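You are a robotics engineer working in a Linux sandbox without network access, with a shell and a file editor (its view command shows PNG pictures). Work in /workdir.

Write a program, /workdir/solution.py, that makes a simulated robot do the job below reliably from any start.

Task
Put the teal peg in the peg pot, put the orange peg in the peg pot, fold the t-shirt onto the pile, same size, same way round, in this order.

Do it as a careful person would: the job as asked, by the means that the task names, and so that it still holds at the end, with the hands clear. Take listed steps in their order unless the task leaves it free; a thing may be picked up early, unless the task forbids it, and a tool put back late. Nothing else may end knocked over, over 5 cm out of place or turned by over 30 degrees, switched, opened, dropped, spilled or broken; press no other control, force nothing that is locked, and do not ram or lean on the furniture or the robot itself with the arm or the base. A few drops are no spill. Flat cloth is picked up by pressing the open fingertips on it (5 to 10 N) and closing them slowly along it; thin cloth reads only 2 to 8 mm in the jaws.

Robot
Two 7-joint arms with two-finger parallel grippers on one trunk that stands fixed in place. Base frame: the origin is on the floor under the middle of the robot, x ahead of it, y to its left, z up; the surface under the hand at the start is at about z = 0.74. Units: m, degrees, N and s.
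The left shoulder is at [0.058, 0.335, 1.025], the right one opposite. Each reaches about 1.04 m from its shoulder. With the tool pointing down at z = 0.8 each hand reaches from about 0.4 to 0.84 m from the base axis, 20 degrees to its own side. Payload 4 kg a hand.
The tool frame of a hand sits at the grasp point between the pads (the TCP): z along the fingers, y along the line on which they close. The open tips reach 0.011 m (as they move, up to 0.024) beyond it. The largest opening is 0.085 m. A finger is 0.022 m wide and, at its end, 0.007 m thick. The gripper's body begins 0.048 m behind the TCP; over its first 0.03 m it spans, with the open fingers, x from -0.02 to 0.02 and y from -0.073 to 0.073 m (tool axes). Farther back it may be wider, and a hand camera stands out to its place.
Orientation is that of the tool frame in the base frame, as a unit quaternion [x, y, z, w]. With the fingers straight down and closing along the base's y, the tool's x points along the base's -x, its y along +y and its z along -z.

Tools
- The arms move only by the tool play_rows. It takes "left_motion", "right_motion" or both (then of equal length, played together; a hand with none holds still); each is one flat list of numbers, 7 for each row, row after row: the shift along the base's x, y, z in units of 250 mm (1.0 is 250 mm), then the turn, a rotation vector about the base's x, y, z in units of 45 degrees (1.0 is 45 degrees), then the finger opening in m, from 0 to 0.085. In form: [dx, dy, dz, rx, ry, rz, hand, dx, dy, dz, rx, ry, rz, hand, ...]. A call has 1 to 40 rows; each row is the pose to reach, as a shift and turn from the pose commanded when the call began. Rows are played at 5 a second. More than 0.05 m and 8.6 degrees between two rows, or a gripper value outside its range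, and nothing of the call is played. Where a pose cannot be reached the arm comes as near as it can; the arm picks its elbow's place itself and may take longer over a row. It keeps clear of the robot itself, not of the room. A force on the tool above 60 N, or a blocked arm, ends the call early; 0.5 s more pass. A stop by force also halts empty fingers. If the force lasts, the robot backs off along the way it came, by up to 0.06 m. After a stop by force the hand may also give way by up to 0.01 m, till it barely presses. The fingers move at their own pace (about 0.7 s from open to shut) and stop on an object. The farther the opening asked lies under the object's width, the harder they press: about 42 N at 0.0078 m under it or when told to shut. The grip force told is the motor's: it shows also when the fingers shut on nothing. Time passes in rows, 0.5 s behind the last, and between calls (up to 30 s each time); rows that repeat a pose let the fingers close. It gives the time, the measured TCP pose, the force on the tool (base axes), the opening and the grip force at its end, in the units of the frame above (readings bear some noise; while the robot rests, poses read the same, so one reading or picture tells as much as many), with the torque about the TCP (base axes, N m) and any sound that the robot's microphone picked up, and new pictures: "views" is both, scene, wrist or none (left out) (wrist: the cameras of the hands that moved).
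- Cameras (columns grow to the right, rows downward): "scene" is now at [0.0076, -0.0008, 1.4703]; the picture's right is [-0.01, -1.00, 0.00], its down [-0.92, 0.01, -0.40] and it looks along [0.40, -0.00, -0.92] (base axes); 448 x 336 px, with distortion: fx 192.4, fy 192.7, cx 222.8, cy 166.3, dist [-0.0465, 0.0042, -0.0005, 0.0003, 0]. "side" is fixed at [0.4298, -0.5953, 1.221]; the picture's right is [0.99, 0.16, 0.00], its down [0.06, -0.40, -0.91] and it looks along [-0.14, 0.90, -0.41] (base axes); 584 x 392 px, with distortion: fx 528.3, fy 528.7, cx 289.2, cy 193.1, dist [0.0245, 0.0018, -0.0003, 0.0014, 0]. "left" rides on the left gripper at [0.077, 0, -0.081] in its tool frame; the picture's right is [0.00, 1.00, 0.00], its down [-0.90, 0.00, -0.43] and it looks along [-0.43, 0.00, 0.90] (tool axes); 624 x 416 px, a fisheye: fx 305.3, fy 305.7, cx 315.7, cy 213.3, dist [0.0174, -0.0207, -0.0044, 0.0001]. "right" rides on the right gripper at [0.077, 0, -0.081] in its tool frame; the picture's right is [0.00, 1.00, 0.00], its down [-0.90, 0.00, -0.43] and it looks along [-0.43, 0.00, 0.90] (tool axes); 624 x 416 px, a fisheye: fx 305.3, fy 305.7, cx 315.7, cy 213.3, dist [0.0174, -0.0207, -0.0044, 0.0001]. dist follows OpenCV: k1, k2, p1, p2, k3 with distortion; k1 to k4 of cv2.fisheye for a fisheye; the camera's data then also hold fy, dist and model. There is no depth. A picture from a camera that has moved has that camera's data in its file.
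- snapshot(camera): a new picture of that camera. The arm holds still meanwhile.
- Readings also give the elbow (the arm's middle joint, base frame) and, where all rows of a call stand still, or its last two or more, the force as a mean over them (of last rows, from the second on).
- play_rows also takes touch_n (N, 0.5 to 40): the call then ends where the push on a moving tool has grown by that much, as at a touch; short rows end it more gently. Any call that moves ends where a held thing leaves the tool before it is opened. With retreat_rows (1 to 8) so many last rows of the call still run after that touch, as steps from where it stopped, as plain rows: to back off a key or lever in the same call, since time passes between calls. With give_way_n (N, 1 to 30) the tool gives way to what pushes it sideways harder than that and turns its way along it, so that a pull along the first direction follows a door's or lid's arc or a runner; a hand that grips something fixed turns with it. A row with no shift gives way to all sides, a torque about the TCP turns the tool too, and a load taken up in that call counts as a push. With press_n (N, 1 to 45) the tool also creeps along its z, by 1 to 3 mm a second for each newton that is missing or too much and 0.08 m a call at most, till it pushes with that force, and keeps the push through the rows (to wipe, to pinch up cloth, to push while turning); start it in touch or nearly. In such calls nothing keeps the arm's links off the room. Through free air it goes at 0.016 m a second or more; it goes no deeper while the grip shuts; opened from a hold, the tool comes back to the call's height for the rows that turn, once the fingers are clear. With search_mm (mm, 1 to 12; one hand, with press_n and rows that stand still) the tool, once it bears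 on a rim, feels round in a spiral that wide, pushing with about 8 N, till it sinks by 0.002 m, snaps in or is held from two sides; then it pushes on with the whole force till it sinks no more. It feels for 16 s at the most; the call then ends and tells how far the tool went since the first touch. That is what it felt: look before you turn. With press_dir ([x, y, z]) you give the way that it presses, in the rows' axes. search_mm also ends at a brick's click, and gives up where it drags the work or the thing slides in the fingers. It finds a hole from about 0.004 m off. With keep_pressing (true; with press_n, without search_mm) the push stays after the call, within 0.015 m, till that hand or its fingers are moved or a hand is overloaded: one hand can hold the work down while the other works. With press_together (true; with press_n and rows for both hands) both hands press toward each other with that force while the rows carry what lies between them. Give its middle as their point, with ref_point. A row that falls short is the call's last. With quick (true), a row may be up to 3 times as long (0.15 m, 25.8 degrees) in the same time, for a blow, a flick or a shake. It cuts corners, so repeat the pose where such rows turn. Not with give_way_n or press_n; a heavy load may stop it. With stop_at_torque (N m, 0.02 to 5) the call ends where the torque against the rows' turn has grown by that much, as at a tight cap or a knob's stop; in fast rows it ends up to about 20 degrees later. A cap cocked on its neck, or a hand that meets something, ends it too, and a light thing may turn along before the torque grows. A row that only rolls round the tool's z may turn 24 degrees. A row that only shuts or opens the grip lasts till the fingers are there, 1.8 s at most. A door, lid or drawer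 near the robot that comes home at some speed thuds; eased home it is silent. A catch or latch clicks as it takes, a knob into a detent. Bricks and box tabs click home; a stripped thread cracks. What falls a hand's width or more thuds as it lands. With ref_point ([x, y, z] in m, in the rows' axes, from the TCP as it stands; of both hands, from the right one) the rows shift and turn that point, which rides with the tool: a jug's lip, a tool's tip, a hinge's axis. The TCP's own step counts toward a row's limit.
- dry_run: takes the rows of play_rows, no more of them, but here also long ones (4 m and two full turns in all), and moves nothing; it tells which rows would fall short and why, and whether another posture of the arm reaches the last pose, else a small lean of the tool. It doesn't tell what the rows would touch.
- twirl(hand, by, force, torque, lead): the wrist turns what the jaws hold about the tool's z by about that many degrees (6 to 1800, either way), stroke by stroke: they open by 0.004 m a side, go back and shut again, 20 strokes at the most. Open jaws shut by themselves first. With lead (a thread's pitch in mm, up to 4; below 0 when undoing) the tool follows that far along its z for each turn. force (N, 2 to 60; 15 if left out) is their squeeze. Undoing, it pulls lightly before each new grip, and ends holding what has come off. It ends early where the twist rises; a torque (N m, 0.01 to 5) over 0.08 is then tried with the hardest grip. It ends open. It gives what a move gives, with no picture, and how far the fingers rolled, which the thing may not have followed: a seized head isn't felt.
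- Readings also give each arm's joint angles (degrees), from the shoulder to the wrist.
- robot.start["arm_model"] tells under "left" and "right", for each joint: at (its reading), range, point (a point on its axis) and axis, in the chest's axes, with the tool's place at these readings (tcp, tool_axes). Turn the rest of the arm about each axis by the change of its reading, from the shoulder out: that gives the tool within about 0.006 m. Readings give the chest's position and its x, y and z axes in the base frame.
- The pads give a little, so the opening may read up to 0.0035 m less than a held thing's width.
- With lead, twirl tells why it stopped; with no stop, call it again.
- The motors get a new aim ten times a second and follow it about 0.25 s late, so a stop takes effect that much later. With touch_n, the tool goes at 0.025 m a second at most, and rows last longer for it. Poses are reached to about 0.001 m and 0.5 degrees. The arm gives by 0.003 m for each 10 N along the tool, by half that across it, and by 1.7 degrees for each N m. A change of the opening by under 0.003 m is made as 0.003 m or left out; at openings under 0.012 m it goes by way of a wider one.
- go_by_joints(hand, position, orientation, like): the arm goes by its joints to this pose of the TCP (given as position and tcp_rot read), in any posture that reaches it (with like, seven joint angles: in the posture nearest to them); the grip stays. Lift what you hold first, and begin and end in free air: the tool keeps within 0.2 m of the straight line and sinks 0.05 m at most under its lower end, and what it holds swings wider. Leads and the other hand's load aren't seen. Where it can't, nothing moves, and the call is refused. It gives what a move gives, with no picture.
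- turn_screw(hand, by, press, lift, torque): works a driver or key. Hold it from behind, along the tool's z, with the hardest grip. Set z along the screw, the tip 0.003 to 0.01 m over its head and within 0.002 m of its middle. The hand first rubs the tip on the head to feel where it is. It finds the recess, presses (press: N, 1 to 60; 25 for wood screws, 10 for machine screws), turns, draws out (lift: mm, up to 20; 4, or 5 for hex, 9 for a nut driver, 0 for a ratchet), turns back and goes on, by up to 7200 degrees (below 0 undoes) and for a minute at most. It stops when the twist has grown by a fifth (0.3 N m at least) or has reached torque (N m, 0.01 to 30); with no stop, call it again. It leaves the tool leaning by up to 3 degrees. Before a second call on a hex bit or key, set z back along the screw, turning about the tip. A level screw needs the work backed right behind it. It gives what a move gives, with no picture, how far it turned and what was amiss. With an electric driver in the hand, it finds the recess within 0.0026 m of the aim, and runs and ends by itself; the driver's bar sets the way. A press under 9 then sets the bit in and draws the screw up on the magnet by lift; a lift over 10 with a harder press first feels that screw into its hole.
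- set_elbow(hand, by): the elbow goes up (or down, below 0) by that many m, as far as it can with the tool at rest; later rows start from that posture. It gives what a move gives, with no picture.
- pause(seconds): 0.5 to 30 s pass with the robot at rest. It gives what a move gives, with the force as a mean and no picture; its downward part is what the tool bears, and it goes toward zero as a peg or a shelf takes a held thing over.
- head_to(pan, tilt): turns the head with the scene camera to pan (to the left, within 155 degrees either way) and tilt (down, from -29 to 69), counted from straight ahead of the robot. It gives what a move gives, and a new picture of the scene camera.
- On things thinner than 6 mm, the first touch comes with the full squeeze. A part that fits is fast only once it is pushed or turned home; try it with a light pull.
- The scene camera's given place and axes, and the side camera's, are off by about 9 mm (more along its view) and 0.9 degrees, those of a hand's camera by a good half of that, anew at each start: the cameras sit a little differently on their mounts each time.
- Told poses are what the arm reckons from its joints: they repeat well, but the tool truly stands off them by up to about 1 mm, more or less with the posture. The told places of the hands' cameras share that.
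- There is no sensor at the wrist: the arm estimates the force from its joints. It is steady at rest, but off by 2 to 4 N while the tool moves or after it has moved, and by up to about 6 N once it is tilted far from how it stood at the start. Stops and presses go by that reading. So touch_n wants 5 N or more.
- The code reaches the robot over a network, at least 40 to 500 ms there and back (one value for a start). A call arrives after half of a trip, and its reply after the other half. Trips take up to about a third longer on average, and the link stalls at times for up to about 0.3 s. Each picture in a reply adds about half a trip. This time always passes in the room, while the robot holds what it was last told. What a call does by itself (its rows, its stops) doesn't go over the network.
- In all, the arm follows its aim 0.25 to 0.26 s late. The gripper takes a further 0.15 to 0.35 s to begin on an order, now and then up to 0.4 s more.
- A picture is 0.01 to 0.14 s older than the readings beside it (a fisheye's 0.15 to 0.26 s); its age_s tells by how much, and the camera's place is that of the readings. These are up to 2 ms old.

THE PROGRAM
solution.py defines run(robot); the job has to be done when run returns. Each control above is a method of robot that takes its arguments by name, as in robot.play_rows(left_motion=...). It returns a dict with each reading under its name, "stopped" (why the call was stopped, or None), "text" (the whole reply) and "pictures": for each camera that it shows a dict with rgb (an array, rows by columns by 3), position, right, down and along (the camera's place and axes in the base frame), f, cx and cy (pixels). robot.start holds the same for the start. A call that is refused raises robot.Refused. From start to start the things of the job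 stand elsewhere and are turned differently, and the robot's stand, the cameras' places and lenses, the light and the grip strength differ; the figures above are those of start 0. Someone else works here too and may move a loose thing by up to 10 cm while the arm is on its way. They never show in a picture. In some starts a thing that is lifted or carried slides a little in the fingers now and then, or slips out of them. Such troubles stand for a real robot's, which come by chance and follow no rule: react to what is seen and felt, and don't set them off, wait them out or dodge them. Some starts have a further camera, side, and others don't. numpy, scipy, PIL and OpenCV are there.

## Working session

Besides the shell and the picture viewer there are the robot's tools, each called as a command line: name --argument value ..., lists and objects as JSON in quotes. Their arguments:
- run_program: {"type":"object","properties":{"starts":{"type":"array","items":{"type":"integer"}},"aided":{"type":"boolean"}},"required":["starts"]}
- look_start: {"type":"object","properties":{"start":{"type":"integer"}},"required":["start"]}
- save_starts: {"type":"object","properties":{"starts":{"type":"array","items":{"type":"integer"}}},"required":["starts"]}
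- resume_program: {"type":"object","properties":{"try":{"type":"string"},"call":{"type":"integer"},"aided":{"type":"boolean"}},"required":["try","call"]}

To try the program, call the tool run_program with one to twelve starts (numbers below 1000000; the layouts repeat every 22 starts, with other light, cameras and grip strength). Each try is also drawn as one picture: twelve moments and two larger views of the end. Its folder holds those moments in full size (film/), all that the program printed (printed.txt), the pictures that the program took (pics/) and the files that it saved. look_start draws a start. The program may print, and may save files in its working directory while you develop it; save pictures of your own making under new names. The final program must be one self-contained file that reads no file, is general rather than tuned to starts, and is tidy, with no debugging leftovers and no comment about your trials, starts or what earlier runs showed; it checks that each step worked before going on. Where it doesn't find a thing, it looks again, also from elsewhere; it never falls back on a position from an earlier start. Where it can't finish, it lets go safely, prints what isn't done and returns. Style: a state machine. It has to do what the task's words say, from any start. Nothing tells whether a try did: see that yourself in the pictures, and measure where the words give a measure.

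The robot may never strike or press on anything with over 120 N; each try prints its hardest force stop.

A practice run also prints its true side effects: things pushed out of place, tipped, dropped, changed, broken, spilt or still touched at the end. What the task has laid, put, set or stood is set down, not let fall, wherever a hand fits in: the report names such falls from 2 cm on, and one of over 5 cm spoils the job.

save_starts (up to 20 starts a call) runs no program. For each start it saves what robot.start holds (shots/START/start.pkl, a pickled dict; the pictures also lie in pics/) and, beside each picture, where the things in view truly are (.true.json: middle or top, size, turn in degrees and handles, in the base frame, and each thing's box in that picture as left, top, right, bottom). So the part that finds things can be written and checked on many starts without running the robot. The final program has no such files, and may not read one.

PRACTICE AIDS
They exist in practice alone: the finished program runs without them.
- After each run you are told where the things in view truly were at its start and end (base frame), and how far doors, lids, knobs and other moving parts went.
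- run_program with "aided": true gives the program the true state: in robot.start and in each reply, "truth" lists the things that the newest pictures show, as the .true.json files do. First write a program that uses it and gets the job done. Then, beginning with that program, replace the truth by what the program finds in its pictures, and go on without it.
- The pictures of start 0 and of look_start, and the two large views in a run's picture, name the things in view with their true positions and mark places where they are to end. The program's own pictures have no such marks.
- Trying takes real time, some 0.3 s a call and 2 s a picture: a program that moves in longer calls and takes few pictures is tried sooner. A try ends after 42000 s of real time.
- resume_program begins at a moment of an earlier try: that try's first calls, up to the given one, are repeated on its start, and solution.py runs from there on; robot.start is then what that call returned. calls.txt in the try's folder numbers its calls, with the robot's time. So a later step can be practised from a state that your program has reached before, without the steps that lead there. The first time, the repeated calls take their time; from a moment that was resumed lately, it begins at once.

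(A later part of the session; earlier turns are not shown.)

View /workdir/tmp/a.png

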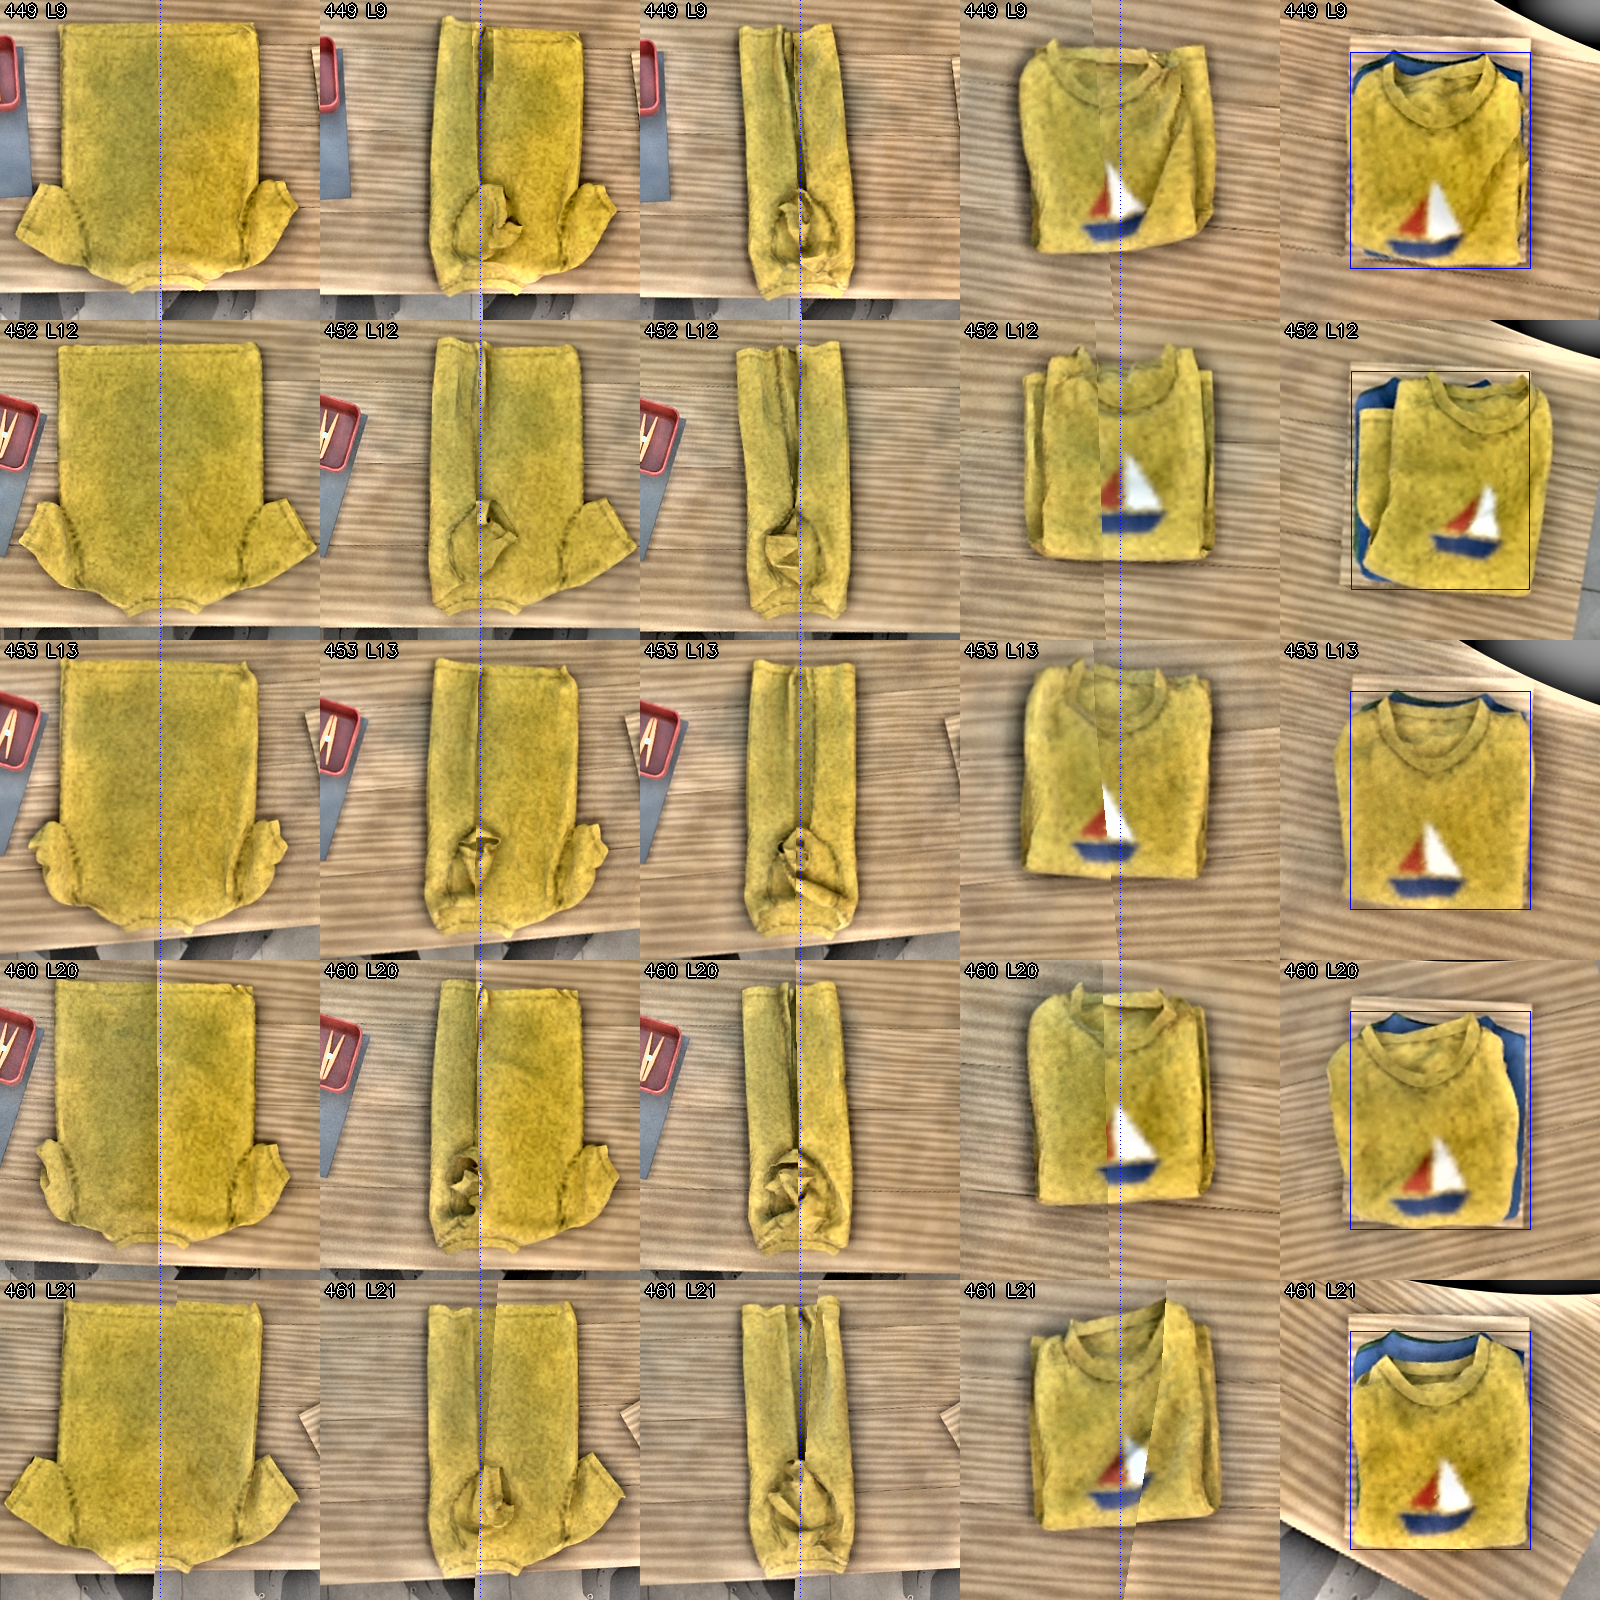

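```bash
cd /workdir && wc -l src/*.py && cat src/00_head.py src/10_motion.py
```

```text
   24 src/00_head.py
  260 src/10_motion.py
  225 src/20_vision.py
  194 src/30_things.py
  190 src/40_scene.py
  192 src/50_handling.py
  152 src/55_folding.py
  133 src/57_stacking.py
  194 src/60_job.py
 1564 total
"""Puts the teal and the orange peg into the peg pot, then folds the t-shirt onto the pile.

The job is a state machine (see Job). Each state looks, acts, checks what came of it and
names the state to go on with. Lengths are in m and angles in degrees, in the base frame.
"""
import math
from collections import Counter
from contextlib import suppress
from dataclasses import dataclass, replace
from functools import cached_property, partial
from itertools import product

import cv2
import numpy as np
from scipy import ndimage, stats
from scipy.spatial.transform import Rotation as Rot


class Stuck(Exception):
    """The job can't go on; the text tells why."""


class Slipped(Exception):
    """A hand missed the cloth or lost it."""


# ---------------------------------------------------------------- motion

HANDS = ("left", "right")
SIDE = {"left": 1.0, "right": -1.0}
OTHER = {"left": "right", "right": "left"}
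UPPER_ARM, FOREARM, HAND_LENGTH = 0.4207, 0.3144, 0.3095
WRIST_REACH, WRIST_ROLL = 0.712, 135
FINGER_WIDTH, FINGER_THICKNESS = 0.022, 0.007
OPEN = 0.085
UP = np.array([0.0, 0.0, 1.0])
UPRIGHT = np.zeros(2)


def unit(degrees):
    return np.array([math.cos(math.radians(degrees)), math.sin(math.radians(degrees))])


def heading(v):
    return math.degrees(math.atan2(v[1], v[0]))


def wrap(angle, period=360.0):
    return (angle + period / 2) % period - period / 2


def at(xy, z):
    return np.array([xy[0], xy[1], z], float)


def both(make):
    return {hand: make(hand) for hand in HANDS}


def tip_reach(opening):
    """How far the fingertips stand out beyond the TCP; the fingers swing on links."""
    return math.sqrt(0.0575 ** 2 - (opening / 2 - 0.0055) ** 2) - 0.033


TIPS = UP * tip_reach(0.0)


@dataclass(frozen=True, eq=False)
class Pose:
    """A tool pose. The fingers point down, then lean by |lean| degrees toward `lean`.

    yaw turns the tool about the vertical: the camera sits toward yaw + 180 degrees
    and the jaws close along yaw + 90 degrees. It is not wrapped, as the wrist isn't endless.
    """
    pos: np.ndarray
    yaw: float
    lean: np.ndarray
    grip: float

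    @classmethod
    def bringing(cls, carried, point, yaw, lean, grip):
        """The pose that brings `carried`, a point of the tool frame, to `point`."""
        pose = cls(np.array(point, float), yaw, np.array(lean, float), grip)
        return pose.moved(-pose.rot.apply(carried))

    @property
    def rot(self):
        tilt = Rot.from_rotvec([self.lean[1], -self.lean[0], 0.0], degrees=True)
        return tilt * Rot.from_euler("z", self.yaw, degrees=True) * Rot.from_quat([0, 1, 0, 0])

    @property
    def fingers(self):
        return self.rot.apply(UP)

    @property
    def tips(self):
        return self.pos + self.rot.apply(TIPS)

    def but(self, **changes):
        return replace(self, **changes)

    def moved(self, shift):
        return replace(self, pos=self.pos + shift)

    def toward(self, other, t):
        return Pose(self.pos + (other.pos - self.pos) * t, self.yaw + (other.yaw - self.yaw) * t,
                    self.lean + (other.lean - self.lean) * t, self.grip + (other.grip - self.grip) * t)


class Arms:
    """Moves the hands through poses and keeps track of what they were told."""

    REST = np.array([0.35, 0.52, 1.06])
    REST_JOINTS = [-32.0, 6.0, 0.0, 98.0, 0.0, 76.0, 0.0]

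    def __init__(self, robot):
        self.robot = robot
        self.reading = robot.start
        chest = np.array(robot.start["chest position"])
        self.shoulder = both(lambda hand: chest + robot.start["arm_model"][hand]["point"][1])
        self.pose = both(self.guessed)
        self.pose = both(self.measured)

    def joints(self, hand):
        return self.reading[hand + "_joint angles"]

    def width(self, hand):
        return self.reading[hand + "_gripper_width"]

    def push(self, hand):
        """How hard the hand bears down."""
        return self.reading[hand + "_wrist_force"][2]

    def is_shut(self, hand):
        return self.pose[hand].grip == 0

    def guessed(self, hand):
        """A first pose, whose yaw tells by the wrist's joint which way round the wrist is wound."""
        pos = np.array(self.reading[hand + "_position"])
        return Pose(pos, self.easy_yaw(hand, pos) - SIDE[hand] * self.joints(hand)[6], UPRIGHT, OPEN)

    def measured(self, hand):
        rot = Rot.from_quat(self.reading[hand + "_tcp_rot"])
        fingers = rot.apply(UP)
        lean = unit(heading(fingers)) * math.degrees(math.acos(np.clip(-fingers[2], -1, 1)))
        upright = Rot.from_rotvec([-lean[1], lean[0], 0.0], degrees=True) * rot
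        told = self.pose[hand]
        yaw = told.yaw + wrap(heading(upright.apply([-1, 0, 0])) - told.yaw)
        return Pose(np.array(self.reading[hand + "_position"]), yaw, lean, told.grip)

    def nearest(self, point):
        return min(HANDS, key=lambda hand: np.linalg.norm(point[:2] - self.shoulder[hand][:2]))

    def bearing(self, hand, point):
        return heading(np.asarray(point)[:2] - self.shoulder[hand][:2])

    def easy_yaw(self, hand, point):
        """The yaw that has the wrist in the middle of its roll."""
        return 180 + self.bearing(hand, point)

    def yaw_closing(self, hand, point, closing, like=None):
        """A yaw within the wrist's roll whose jaws close along that heading, as near to `like` as can be."""
        easy = self.easy_yaw(hand, point)
        nearest = easy + wrap(closing - 90 - easy, 180)
        yaws = [yaw for yaw in (nearest, nearest - 180, nearest + 180) if abs(yaw - easy) <= WRIST_ROLL]
        return min(yaws, key=lambda yaw: abs(yaw - (easy if like is None else like)))

    def reaches(self, hand, pose):
        """Whether the wrist is within the arm's span and need not bend past its stop."""
        wrist = pose.pos - HAND_LENGTH * pose.fingers - self.shoulder[hand]
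        span = np.linalg.norm(wrist)
        if not 0.28 < span <= WRIST_REACH:
            return False
        crook = math.acos((FOREARM ** 2 + span ** 2 - UPPER_ARM ** 2) / (2 * FOREARM * span))
        slope = math.asin(wrist[2] / span) - crook
        forearm = at(unit(heading(wrist)) * math.cos(slope), math.sin(slope))
        return forearm @ pose.fingers > math.cos(math.radians(100))

    def reaching(self, hand, point, yaw, grip, lean=UPRIGHT, carried=TIPS):
        """The pose with the fingertips at point, leaning along the arm as far as the reach asks."""
        out, easy = unit(self.bearing(hand, point)), self.easy_yaw(hand, point)
        yaw = np.clip(yaw, easy - WRIST_ROLL, easy + WRIST_ROLL)
        for extra in sorted(range(-30, 80, 2), key=abs):
            pose = Pose.bringing(carried, point, yaw, lean + out * extra, grip)
            if self.reaches(hand, pose):
                return pose
        raise Stuck(f"the {hand} hand can't reach {np.round(point, 2)}")

    def raised(self, height, poses):
        """These poses, that much higher."""
        return {hand: self.reaching(hand, pose.tips + UP * height, pose.yaw, pose.grip, pose.lean)
                for hand, pose in poses.items()}

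    def rising(self, hands, level):
        """The way straight up from where these hands are, toward that level."""
        return {hand: self.raised(np.clip(level - self.pose[hand].pos[2], 0, 0.12), {hand: self.pose[hand]})[hand]
                for hand in hands}

    def standing(self, hand, point, yaw, opening, lean=UPRIGHT):
        """The pose with both open fingertips on the level of point.

        It leans across the jaws only, and turns from yaw where the reach asks for more than that.
        """
        slack = self.easy_yaw(hand, point) - yaw
        for turn in range(0, WRIST_ROLL + 1, 5):
            turned = yaw + np.clip(slack, -turn, turn)
            for tilt in sorted(range(-46 - turn // 4, 35, 2), key=lambda tilt: abs(tilt - lean @ unit(turned))):
                corner = UP * FINGER_WIDTH / 2 * abs(math.sin(math.radians(tilt)))
                pose = Pose.bringing(UP * tip_reach(opening), point + corner, turned, unit(turned) * tilt, opening)
                if self.reaches(hand, pose):
                    return pose
        raise Stuck(f"the {hand} hand can't reach {np.round(point, 2)}")

    def resting(self, hand):
        pos = self.REST * [1, SIDE[hand], 1]
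        return Pose(pos, self.easy_yaw(hand, pos), UPRIGHT, 0.0 if self.is_shut(hand) else OPEN)

    def rest(self, *hands):
        """Draws hands up and aside, and brings their arms into the posture with the elbow up."""
        for hand in hands:
            if self.wound_up(hand) and self.pose[hand].pos[2] > 0.95:
                self.unwind(hand)
        self.move(self.rising(hands, 1.0), {hand: self.resting(hand) for hand in hands})
        for hand in hands:
            if self.wound_up(hand):
                self.unwind(hand)

    def make_way_for(self, hand):
        if np.linalg.norm(self.pose[OTHER[hand]].pos - self.resting(OTHER[hand]).pos) > 0.02:
            self.rest(OTHER[hand])

    def wound_up(self, hand):
        """Whether the upper arm or the wrist has rolled far from its middle."""
        return abs(self.joints(hand)[2]) > 45 or abs(self.joints(hand)[6]) > 125

    def unwind(self, hand):
        pose = self.resting(hand)
        try:
            self.reading = self.robot.go_by_joints(hand=hand, position=pose.pos.tolist(),
                                                   orientation=pose.rot.as_quat().tolist(), like=self.REST_JOINTS)
        except self.robot.Refused:
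            return
        self.pose[hand] = pose.but(grip=self.pose[hand].grip)
        self.pose[hand] = self.measured(hand)

    def move(self, *stations, step=0.045, views=None, **options):
        """Goes through stations ({hand: Pose}, optionally with "step") and tells whether it got to the last."""
        hands = [hand for hand in HANDS if any(hand in station for station in stations)]
        now = {hand: self.pose[hand] for hand in hands}
        path = []
        for station in stations:
            goal = {hand: station.get(hand, now[hand]) for hand in hands}
            count = max(self.rows_between(now[hand], goal[hand], station.get("step", step)) for hand in hands)
            path += [{hand: now[hand].toward(goal[hand], k / count) for hand in hands} for k in range(1, count + 1)]
            now = goal
        for first in range(0, len(path), 40):
            if views and first + 40 >= len(path):
                options["views"] = views
            if not self.play(path[first:first + 40], dict(options)):
                return False
        return True

    @staticmethod
    def rows_between(a, b, step):
        turn = math.hypot(np.linalg.norm(b.lean - a.lean), b.yaw - a.yaw) + np.linalg.norm(b.lean - a.lean) * 0.4
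        return max(1, math.ceil(np.linalg.norm(b.pos - a.pos) / step), math.ceil(turn / 8.2))

    def play(self, path, options):
        for hand in path[0]:
            origin, rows = self.pose[hand], []
            back = origin.rot.inv()
            for station in path:
                pose = station[hand]
                rows += [*((pose.pos - origin.pos) / 0.25), *((pose.rot * back).as_rotvec(degrees=True) / 45),
                         min(max(pose.grip, 0.0), OPEN)]
            options[hand + "_motion"] = [round(float(value), 6) for value in rows]
        self.reading = self.robot.play_rows(**options)
        self.pose.update(path[-1])
        arrived = not self.reading["stopped"] and "out of reach" not in self.reading["text"] and all(
            np.linalg.norm(pose.pos - self.reading[hand + "_position"]) < 0.015 for hand, pose in path[-1].items())
        if not arrived:
            for hand in path[-1]:
                self.pose[hand] = self.measured(hand)
        return arrived
```

```bash
cd /workdir && cat src/55_folding.py
```

```text
# ---------------------------------------------------------------- folding

SHIRT_LENGTH, CUFF_SPAN, COLLAR_HEIGHT = 0.435, 0.445, 0.014
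# How much cloth the round edge of a fold takes up.
SIDE_ROUNDING, END_ROUNDING = 0.003, 0.013
# How far the sides of the folded shirt fan out once it is folded across.
FANNING = 0.005
# How far several pinched layers stand out along the fingers before they bend.
STIFF_LENGTH = 0.025
# Jaws that read less than THIN hold only the very edge, and have that much farther to go.
THIN, THIN_ALLOWANCE = 0.0026, 0.008
# The room that the cloth and the hands need about a lane, as discs (ahead, to either side, radius).
ROOM_FACE_UP = [(0.03, 0.15, 0.05), (0.1, 0.16, 0.0), (0.17, 0.21, 0.03), (0.23, 0.21, 0.01), (0.28, 0.2, 0.0)]
ROOM_FACE_DOWN = [(0.0, 0.07, 0.0), (0.05, 0.15, 0.0), (0.12, 0.21, 0.04), (0.2, 0.17, 0.0), (0.27, 0.16, 0.0),
                  (0.34, 0.16, 0.0), (0.42, 0.16, 0.04)]


class Folding:
    """The two-handed moves that make a heap into a folded t-shirt.

    A lane is a frame on the table that looks away from the robot; the shirt is laid along it.
    """

    def __init__(self, handling):
        self.handling, self.arms, self.scene = handling, handling.arms, handling.scene

    def along(self, lane, grips, *way, turn=0):
        """Stations over a lane, at points (ahead, to either side, height); the jaws close at `turn` to it."""
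        def pose(hand, ahead, aside, height):
            yaw = grips[hand].pose.yaw
            point = at(lane.point(ahead, SIDE[hand] * aside), TABLE + height)
            return self.arms.reaching(hand, point, yaw + wrap(lane.angle + turn + 90 - yaw, 180), 0.0)

        return [{hand: pose(hand, *point) for hand in HANDS} for point in way]

    def lay_by_cuffs(self, heap, lane):
        """Lifts the heap by the cuffs, which stick out of it, and lays it with its hem toward the robot."""
        arms, handling, table = self.arms, self.handling, self.scene.table.frame
        cuffs = farthest_corners(heap, table.left)

        def grip(hand, twist):
            point = cuffs[hand].point(0.012, 0)
            yaw = arms.yaw_closing(hand, point, cuffs[hand].angle + 90 + twist, table.angle + 200 + 90 * SIDE[hand])
            return Grip(arms.standing(hand, at(point, self.scene.level(point) + 0.0005), yaw, 0.04), cuffs[hand].ahead)

        for twists in sorted(product(range(-60, 61, 20), repeat=2), key=np.linalg.norm):
            grips = {hand: grip(hand, twist) for hand, twist in zip(HANDS, twists)}
            if handling.has_room(grips):
                break
        half = CUFF_SPAN / 2 - 0.011
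        hanging = self.along(lane, grips, (0.05, 0.17, 0.336), (-0.02, half, 0.346))
        laying = self.along(lane, grips, (0.27, half, 0.11), (0.26, half - 0.02, 0.012))
        handling.pinch(grips, approach=0.2)
        handling.carry(*hanging)
        handling.carry(*laying, step=0.04)
        handling.let_go(both(lambda hand: PINCH_OPENING))

    def near_corners(self, shirt):
        """The grips on the corners of a hem that lies toward the robot; the jaws close across the hem."""
        left, right = (shirt.frame.point(*shirt.extreme([-1.5, SIDE[hand]], ahead=(0, 0.08))) for hand in HANDS)
        shirt = Spread(shirt.outline, Frame((left + right) / 2, heading(left - right) - 90))

        def grip(hand):
            side = SIDE[hand]
            end = shirt.end(-1, side * (np.linalg.norm(left - right) / 2 - 0.015))
            edge = Frame(shirt.frame.point(end, side * (shirt.side(side, end + 0.025) - 0.009)), shirt.frame.angle)
            return self.handling.at_edge(hand, edge, 0.034, shirt.frame.angle + 90)

        return both(grip)

    def far_corner(self, shirt, hand):
        """The grip on that hand's corner of a hem that lies away from the robot; the jaws close across the side."""
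        edge = shirt.flank(SIDE[hand], shirt.extreme([1, SIDE[hand]])[0] - 0.025, 90)
        return self.handling.at_edge(hand, edge, 0.026, lean=20 * shirt.frame.ahead)

    def lay_by_hem(self, shirt, lane, hem_is_near):
        """Hangs the shirt from the corners of its hem and draws it out, face down and collar toward the robot."""
        arms, handling = self.arms, self.handling
        grips = handling.pinch(self.near_corners(shirt) if hem_is_near else both(partial(self.far_corner, shirt)))
        half = np.linalg.norm(grips["left"].taken - grips["right"].taken) / 2 + 0.004
        end, turn = SHIRT_LENGTH - 0.022, 0 if hem_is_near else 90
        lift = at(shirt.frame.ahead * (0.04 if hem_is_near else -0.1), 0.2)
        lifted = {hand: arms.reaching(hand, pose.tips + lift, pose.yaw, 0.0) for hand, pose in arms.pose.items()}
        handling.carry(lifted, *self.along(lane, grips, (0.04, half, 0.42), (-0.03, half, end + 0.025), turn=turn))
        handling.carry(*self.along(lane, grips, (end - 0.22, half, 0.23), (end - 0.03, half, 0.03),
                                   (end, half, 0.008), turn=turn))
        handling.release(both(lambda hand: at(lane.ahead * 0.03, 0)))

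    def lay_by_shoulders(self, shirt, lane):
        """Hangs the shirt from its shoulders and draws it out once more, still face down."""
        handling, half, bite = self.handling, 0.13, 0.024
        grips = handling.pinch(both(lambda hand: handling.at_edge(
            hand, shirt.shoulder(SIDE[hand], half + 0.004), bite, shirt.frame.angle + 90)))
        end = 0.035 + bite
        hang = SHIRT_LENGTH - end + 0.025
        handling.carry(*self.along(lane, grips, (0.15, half, 0.22), (0.36, half, hang), (0.5, half, hang + 0.01)))
        handling.carry(*self.along(lane, grips, (end + 0.215, half, 0.22), (end + 0.025, half, 0.03),
                                   (end, half, 0.008)))
        handling.release(both(lambda hand: at(lane.ahead * -0.02, 0.008)))

    def fold_side(self, shirt, own, line, cuff_height):
        """Folds the side of the hand `own` in, about a line that far from the middle.

        That hand takes the hem's corner, and the other one reaches across for the cuff.
        """
        arms, handling, frame = self.arms, self.handling, shirt.frame
        side, across = SIDE[own], OTHER[own]

        def mirrored(hand, grip, stretch):
            ahead, left = frame.local(grip.taken)
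            out = min(2 * (line + SIDE_ROUNDING) - side * left, side * left)
            return frame.point(ahead + stretch, side * (out - THIN_ALLOWANCE * (arms.width(hand) < THIN)))

        sleeve = shirt.extreme([-0.2, side], ahead=(0.08, 0.14))[0] - 0.015
        cuff_edge = shirt.flank(side, sleeve, 50)
        along_arm = unit(arms.bearing(across, cuff_edge.origin))
        leaning = handling.at_edge(across, cuff_edge, 0.027, lean=36 * along_arm).pose
        arms.make_way_for(across)
        cuff = handling.pinch({across: handling.at_edge(across, cuff_edge, 0.028, leaning.yaw).scooping()})[across]
        arms.move({across: arms.reaching(across, arms.pose[across].tips + UP * 0.012, leaning.yaw, 0.0, leaning.lean)})
        hem = handling.pinch({own: self.far_corner(shirt, own).scooping()}, approach=0.2)[own]
        hem_end = at(mirrored(own, hem, 0.005), TABLE + 0.01)
        cuff_end = at(mirrored(across, cuff, -0.005), TABLE + cuff_height)
        handling.swing({own: arms.reaching(own, hem_end, hem.pose.yaw, 0.0, hem.pose.lean),
                        across: arms.reaching(across, cuff_end, leaning.yaw - side * 60, 0.0, leaning.lean * 0.3)}, 0.6)
        handling.release({own: at(-side * frame.left * 0.04, 0), across: at(-side * frame.left * 0.03, 0)})
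        home = at(frame.point(sleeve, -side * 0.1), TABLE + 0.1)
        arms.move({across: arms.reaching(across, home, leaning.yaw, PINCH_OPENING, leaning.lean / 2),
                   **arms.rising([own], 0.92)})

    def fold_across(self, shirt, length, aside):
        """Folds the collar's half over the hem's half, to that length and with the collar so far to the left."""
        handling, frame = self.handling, shirt.frame
        yaw = frame.angle + (270 if frame.origin @ frame.left > 0 else 90)

        def grip(hand):
            left = SIDE[hand] * 0.069
            edge = Frame(frame.point(max(shirt.end(-1, left), COLLAR_HEIGHT), left), frame.angle)
            return handling.at_edge(hand, edge, 0.032, yaw, -SIDE[hand] * 12 * frame.left, opening=0.036).scooping()

        def folded(hand, grip):
            ahead, left = frame.local(grip.taken)
            point = at(frame.point(2 * (length + END_ROUNDING) - ahead, left + aside), TABLE + 0.022)
            pose = self.arms.reaching(hand, point, grip.pose.yaw, 0.0, grip.pose.lean)
            sideways = (pose.fingers - grip.pose.fingers)[:2] @ frame.left
            return pose.moved(at(-STIFF_LENGTH * sideways * frame.left, 0))

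        grips = handling.pinch(both(grip), wanted=FOUR_LAYERS)
        handling.swing({hand: folded(hand, grip) for hand, grip in grips.items()}, 0.55)
        handling.release(both(lambda hand: at(frame.ahead * 0.05, 0)))
```

```bash
cd /workdir && cat src/57_stacking.py src/60_job.py
```

```text
# ---------------------------------------------------------------- stacking

CARRY_HEIGHT, LANDING_HEIGHTS = 0.12, (0.066, 0.03, 0.01)
CARRY_LEAN, MOST_LEAN = 35, 72
# Held on a slanting line, the shirt's ends droop less and land flatter.
BEST_SKEW, MOST_SKEW = 20, 30
# The share of the skew by which the shirt turns in the hands.
SKEW_TURN = 0.125
# How far the upper half creeps over the lower one for each hand that lies level as it lets go.
CREEP = 0.016
# The share of a pull by which the upper half stays behind.
LAG = 0.2
EDGE_SWEEP, LONGEST_PULL = 0.06, 0.13
# How far an edge that has just been gripped stretches before the shirt follows it.
GIVE = 0.008


class Transfer:
    """A way to carry the folded shirt onto the pile between both hands.

    The hands hold it on a line through its middle, which is turned from straight across
    by `skew` degrees. Where the hand `behind` can't reach far enough, the shirt is set down
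    short by `shortfall` along that line, and the other hand pulls it the rest of the way.
    """

    def __init__(self, handling, shirt, skew):
        self.arms, self.shirt, self.skew = handling.arms, shirt, skew
        pile = handling.scene.pile.frame
        angle = pile.angle - SKEW_TURN * skew
        self.goal = Frame(pile.origin - shirt.length / 2 * unit(angle), angle)
        self.behind = OTHER[self.arms.nearest(pile.origin)]
        self.grips = self.held = None
        self.shortfall = math.inf
        with suppress(Stuck):
            middle = shirt.frame.point(handling.scene.pile.length / 2, 0)
            self.grips = both(lambda hand: handling.around_edge(hand, shirt.edge(SIDE[hand], middle, skew), TABLE))
            self.plan({hand: grip.shut(grip.pose) for hand, grip in self.grips.items()})

    def plan(self, held):
        """Finds the least shortfall for hands that hold the shirt at these poses."""
        self.held = held
        self.shortfall = next(filter(self.within_reach, np.arange(0, LONGEST_PULL + 0.03, 0.004)), self.shortfall)

    def within_reach(self, shortfall):
        with suppress(Stuck):
            leans = [np.linalg.norm(pose.lean) for station in self.landing(shortfall) for pose in station.values()]
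            return max(leans) < MOST_LEAN
        return False

    def outward(self, hand, place=None):
        """The way from the shirt's middle to a hand."""
        return SIDE[hand] * unit((place or self.goal).angle + 90 + self.skew)

    def short_of_goal(self, shortfall):
        return Frame(self.goal.origin + shortfall * self.outward(self.behind), self.goal.angle)

    def rest_of_way(self):
        """The pull that makes up for the shortfall; lengthwise it is kept short, as it draws that end out."""
        ahead, left = self.goal.local(self.short_of_goal(self.shortfall).origin)
        return self.goal.origin - self.goal.point(0.7 * ahead, left)

    def holding(self, place, height):
        """The poses that have the shirt in that frame, so high over the pile's top."""
        def pose(hand):
            frame, held = self.shirt.frame, self.held[hand]
            point = at(place.point(*frame.local(held.tips[:2])), PILE_TOP + height)
            lean = -self.outward(hand, place) * CARRY_LEAN
            return self.arms.reaching(hand, point, held.yaw + place.angle - frame.angle, 0.0, lean)

        return both(pose)

    def flight(self):
        start, end = self.shirt.frame, self.short_of_goal(self.shortfall)
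        places = map(Frame, np.linspace(start.origin, end.origin, 5), np.linspace(start.angle, end.angle, 5))
        return [self.holding(place, CARRY_HEIGHT) for place in places]

    def landing(self, shortfall):
        return [self.holding(self.short_of_goal(shortfall), height) for height in LANDING_HEIGHTS]

    def creep(self):
        """How far to the left the upper half will creep: the way that the fingers point, and against the pull."""
        pointing = sum(pose.fingers[:2] for pose in self.landing(self.shortfall)[-1].values())
        return (CREEP * pointing - LAG * self.rest_of_way()) @ self.goal.left


class Stacking:
    """The moves that bring the folded shirt onto the pile."""

    def __init__(self, handling):
        self.handling, self.arms = handling, handling.arms

    def best_transfer(self, shirt, most_skew=MOST_SKEW):
        transfers = [Transfer(self.handling, shirt, skew) for skew in range(most_skew, -most_skew - 1, -10)]
        transfer = min(transfers, key=lambda way: way.shortfall + 0.0005 * abs(abs(way.skew) - BEST_SKEW))
        if transfer.shortfall > LONGEST_PULL:
            raise Stuck("the hands can't both reach the pile")
        return transfer

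    def carry_over(self, shirt, most_skew):
        """Takes the shirt by both its sides and carries it, level, onto the pile."""
        handling, transfer = self.handling, self.best_transfer(shirt, most_skew)
        handling.pinch(transfer.grips, wanted=ALL_LAYERS)
        transfer.plan(dict(self.arms.pose))
        handling.carry(*transfer.flight(), step=0.035)
        handling.carry(*transfer.landing(transfer.shortfall), step=0.02)
        sweeps = both(lambda hand: at(transfer.outward(hand) * EDGE_SWEEP, 0))
        if transfer.shortfall > 0.006:
            handling.release({transfer.behind: sweeps[transfer.behind]})
            self.pull(OTHER[transfer.behind], transfer.rest_of_way())
        else:
            handling.release(sweeps)

    def shift(self, outline, shift):
        """Moves the shirt that lies on the pile, by the edge that looks the way it has to go."""
        edge = Spread(outline, Frame(outline.centre, heading(shift) - 90)).edge(1, outline.centre)
        hand = self.arms.nearest(edge.origin)
        self.arms.make_way_for(hand)
        self.handling.pinch({hand: self.handling.around_edge(hand, edge, PILE_TOP + 0.003)}, wanted=ALL_LAYERS)
        self.pull(hand, shift + GIVE * unit(heading(shift)))

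    def pull(self, hand, shift):
        """Draws the shirt over the pile by the held edge, which is lifted to make up for the cloth's give."""
        held, way = self.arms.pose[hand], unit(heading(shift))
        lift = 0.025 + 0.5 * min(np.linalg.norm(shift), 0.05)

        def station(share, height):
            point = at(held.tips[:2] + shift * share, PILE_TOP + height)
            return {hand: self.arms.reaching(hand, point, held.yaw, 0.0, -way * CARRY_LEAN)}

        self.handling.carry(station(0.2, lift), station(0.8, lift), station(1.0, 0.01), step=0.02)
        self.handling.release({hand: at(way * EDGE_SWEEP, 0)})


# ---------------------------------------------------------------- the job

TOLERANCE, MOST_OVERHANG = 0.025, 0.015


class Job:
    """The state machine. Each state returns the next one, and the last returns None."""

    ATTEMPTS = 6

    def __init__(self, robot):
        self.arms = Arms(robot)
        self.scene = Scene(robot, self.arms)
        self.handling = Handling(self.arms, self.scene)
        self.folding, self.stacking = Folding(self.handling), Stacking(self.handling)
        self.visits = Counter()
        self.potted = {}
        self.shirt = None
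        self.stacked = False

    def run(self):
        state = self.survey
        while state:
            self.visits[state] += 1
            if self.visits[state] > self.ATTEMPTS:
                raise Stuck(f"the step {state.__name__} keeps failing")
            try:
                state = state()
            except Slipped:
                state = self.recover(state)

    def recover(self, state):
        """Lets go after a miss or a slip, and sees whether that step can be done again."""
        self.handling.put_down()
        if state in (self.spread_by_cuffs, self.straighten):
            return state
        self.shirt = self.scene.spread(self.shirt.frame, self.shirt.length)
        return self.first_ready(state)

    def first_ready(self, *states):
        """The first of these states for which the shirt lies as it must; failing all, it is hung up anew."""
        shirt = self.shirt
        face_down = shirt.length > 0.33 and not self.scene.print_shows(shirt.outline)
        drawn_out = face_down and shirt.length > 0.39
        ready = {
            self.turn_over: shirt.length > 0.22 and shirt.span > 0.35 and 0.24 < shirt.width(0.15, 0.4) < 0.35,
            self.free_shoulders: face_down and shirt.width(0.7, 0.92) > 0.26,
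            self.smooth_out: face_down and shirt.width(0.52, 0.92) > 0.2 and shirt.centred(0.52, 0.92).shoulders_out(),
            self.fold_left_side: drawn_out and shirt.span > 0.26,
            self.fold_right_side: drawn_out and shirt.local[:, 1].max() < 0.125,
            self.fold_across: drawn_out and shirt.span < 0.22,
            self.stack: shirt.length < 0.3 and shirt.span < 0.25,
        }
        return next((state for state in (*states, self.free_shoulders) if ready[state]), self.spread_by_cuffs)

    def not_done(self):
        pegs = [f"the {colour} peg isn't in the pot" for colour in PEGS if colour not in self.potted]
        return pegs if self.stacked else pegs + ["the t-shirt isn't folded neatly on the pile"]

    def survey(self):
        self.scene.overview()
        self.scene.calibrate("right")
        self.scene.look_at_pile()
        self.scene.calibrate("left")
        self.scene.look_at_pot()
        return self.put_teal_peg

    def put_teal_peg(self):
        return self.put_orange_peg if self.put_peg("teal") else self.put_teal_peg

    def put_orange_peg(self):
        if not self.put_peg("orange"):
            return self.put_orange_peg
        self.scene.look_at_mat()
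        return self.spread_by_cuffs

    def put_peg(self, colour):
        """Tries to put a peg into the pot, and tells whether it lies there now.

        A peg that meets the rim may have slid lengthwise in the fingers; it is tried farther either way.
        """
        scene, handling = self.scene, self.handling
        hand = self.arms.nearest(scene.pot.centre)
        middle = handling.take_peg(hand, scene.peg(colour, hand))
        if middle is None:
            return False
        for slid in (0, 0.007, -0.007, 0.014, -0.014, 0):
            if not handling.holds_peg(hand) or handling.set_peg(hand, middle + [slid, 0, 0], self.potted.values()):
                break
            scene.look_at_pot(hand, grip=0.0)
        else:
            raise Stuck(f"the {colour} peg doesn't go into the pot")
        self.potted = scene.pegs_in_pot()
        return colour in self.potted

    def spread_by_cuffs(self):
        lane = self.scene.lane(ROOM_FACE_UP)
        self.folding.lay_by_cuffs(self.scene.heap(), lane)
        self.shirt = self.scene.spread(lane, 0.27)
        return self.first_ready(self.turn_over)

    def turn_over(self):
        return self.hang_by_hem(hem_is_near=True)

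    def free_shoulders(self):
        """Hung up by the hem once more, a shoulder or the collar that lies tucked under falls free."""
        return self.hang_by_hem(hem_is_near=False)

    def hang_by_hem(self, hem_is_near):
        lane = self.scene.lane(ROOM_FACE_DOWN)
        self.folding.lay_by_hem(self.shirt, lane, hem_is_near)
        self.shirt = self.scene.spread(lane, SHIRT_LENGTH)
        return self.first_ready(self.smooth_out)

    def smooth_out(self):
        lane = self.scene.lane(ROOM_FACE_DOWN)
        self.folding.lay_by_shoulders(self.shirt.centred(0.52, 0.92), lane)
        shirt = self.scene.spread(lane, SHIRT_LENGTH).centred(0.52, 0.92)
        self.shirt = shirt.through_neck()
        if shirt.collar is None and self.visits[self.free_shoulders] < 3:
            return self.first_ready(self.free_shoulders)
        smooth = shirt.length > 0.425 and shirt.width(0.52, 0.92) > 0.3 and abs(shirt.neck) < 0.025
        if smooth or self.visits[self.smooth_out] > 3:
            return self.first_ready(self.fold_left_side, self.smooth_out)
        return self.first_ready(self.smooth_out)

    def fold_left_side(self):
        self.folding.fold_side(self.shirt, "left", self.scene.pile.width / 2 - FANNING, 0.01)
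        self.shirt = self.scene.spread(self.shirt.frame, self.shirt.length)
        return self.first_ready(self.fold_right_side, self.fold_left_side)

    def fold_right_side(self):
        """Makes up for half of what the left fold came out too wide or too narrow."""
        line = self.scene.pile.width / 2 - FANNING
        surplus = np.median([self.shirt.side(1, ahead) for ahead in np.linspace(0.06, 0.4, 9)]) - line
        self.folding.fold_side(self.shirt, "right", line - np.clip(surplus / 2, -0.005, 0.012), 0.022)
        self.shirt = self.scene.spread(self.shirt.frame, self.shirt.length)
        return self.first_ready(self.fold_across, self.fold_right_side)

    def fold_across(self):
        """Lays the upper half to a side by as much as it will creep back on the way to the pile."""
        strip, length = self.shirt.centred(0.15, 0.9), self.scene.pile.length
        self.folding.fold_across(strip, length, -self.stacking.best_transfer(strip.beyond(length)).creep())
        self.shirt = self.scene.spread(Frame(strip.frame.point(length, 0), strip.frame.angle), length)
        return self.first_ready(self.stack, self.fold_across)

    def stack(self):
        self.scene.look_at_pile()
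        self.stacking.carry_over(self.shirt.centred(0.15, 0.8), MOST_SKEW if self.visits[self.stack] == 1 else 10)
        return self.straighten

    def straighten(self):
        """Compares the shirt with the pile, and pulls it into place if it lies off."""
        pile, outline = self.scene.pile, self.scene.on_pile()
        if outline is None or pile.distance(outline.centre) > 0:
            return self.recover(self.stack)
        box = outline.box(pile.frame.angle)
        offset = pile.frame.local(box.centre)
        surplus = np.array([box.length - pile.length, box.width - pile.width])
        overhang, misfit = abs(offset) + surplus / 2, abs(offset) + abs(surplus) / 2
        self.stacked = max(*misfit, *abs(surplus)) <= TOLERANCE
        astray = (overhang > MOST_OVERHANG) | (misfit > 0.75 * TOLERANCE)
        # The open end, at the collar, gives no hold: the shirt can be pulled only back or to a side.
        astray &= [offset[0] > GIVE, abs(offset[1]) > GIVE]
        if not astray.any() or self.visits[self.straighten] > 3:
            return self.finish
        axis = (misfit * astray).argmax()
        self.stacking.shift(outline, -offset[axis] * unit(pile.frame.angle + 90 * axis))
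        return self.straighten

    def finish(self):
        """Makes sure that both pegs are still in the pot, and draws the hands back."""
        self.potted = self.scene.pegs_in_pot()
        for colour in PEGS:
            if colour not in self.potted:
                self.put_peg(colour)
                return self.finish
        self.arms.rest(*HANDS)
        return None


def run(robot):
    job = Job(robot)
    try:
        job.run()
    except (Stuck, robot.Refused) as reason:
        print("Giving up:", reason)
        with suppress(Stuck, robot.Refused):
            job.handling.put_down()
            job.arms.rest(*HANDS)
    for missing in job.not_done():
        print("Not done:", missing)
```

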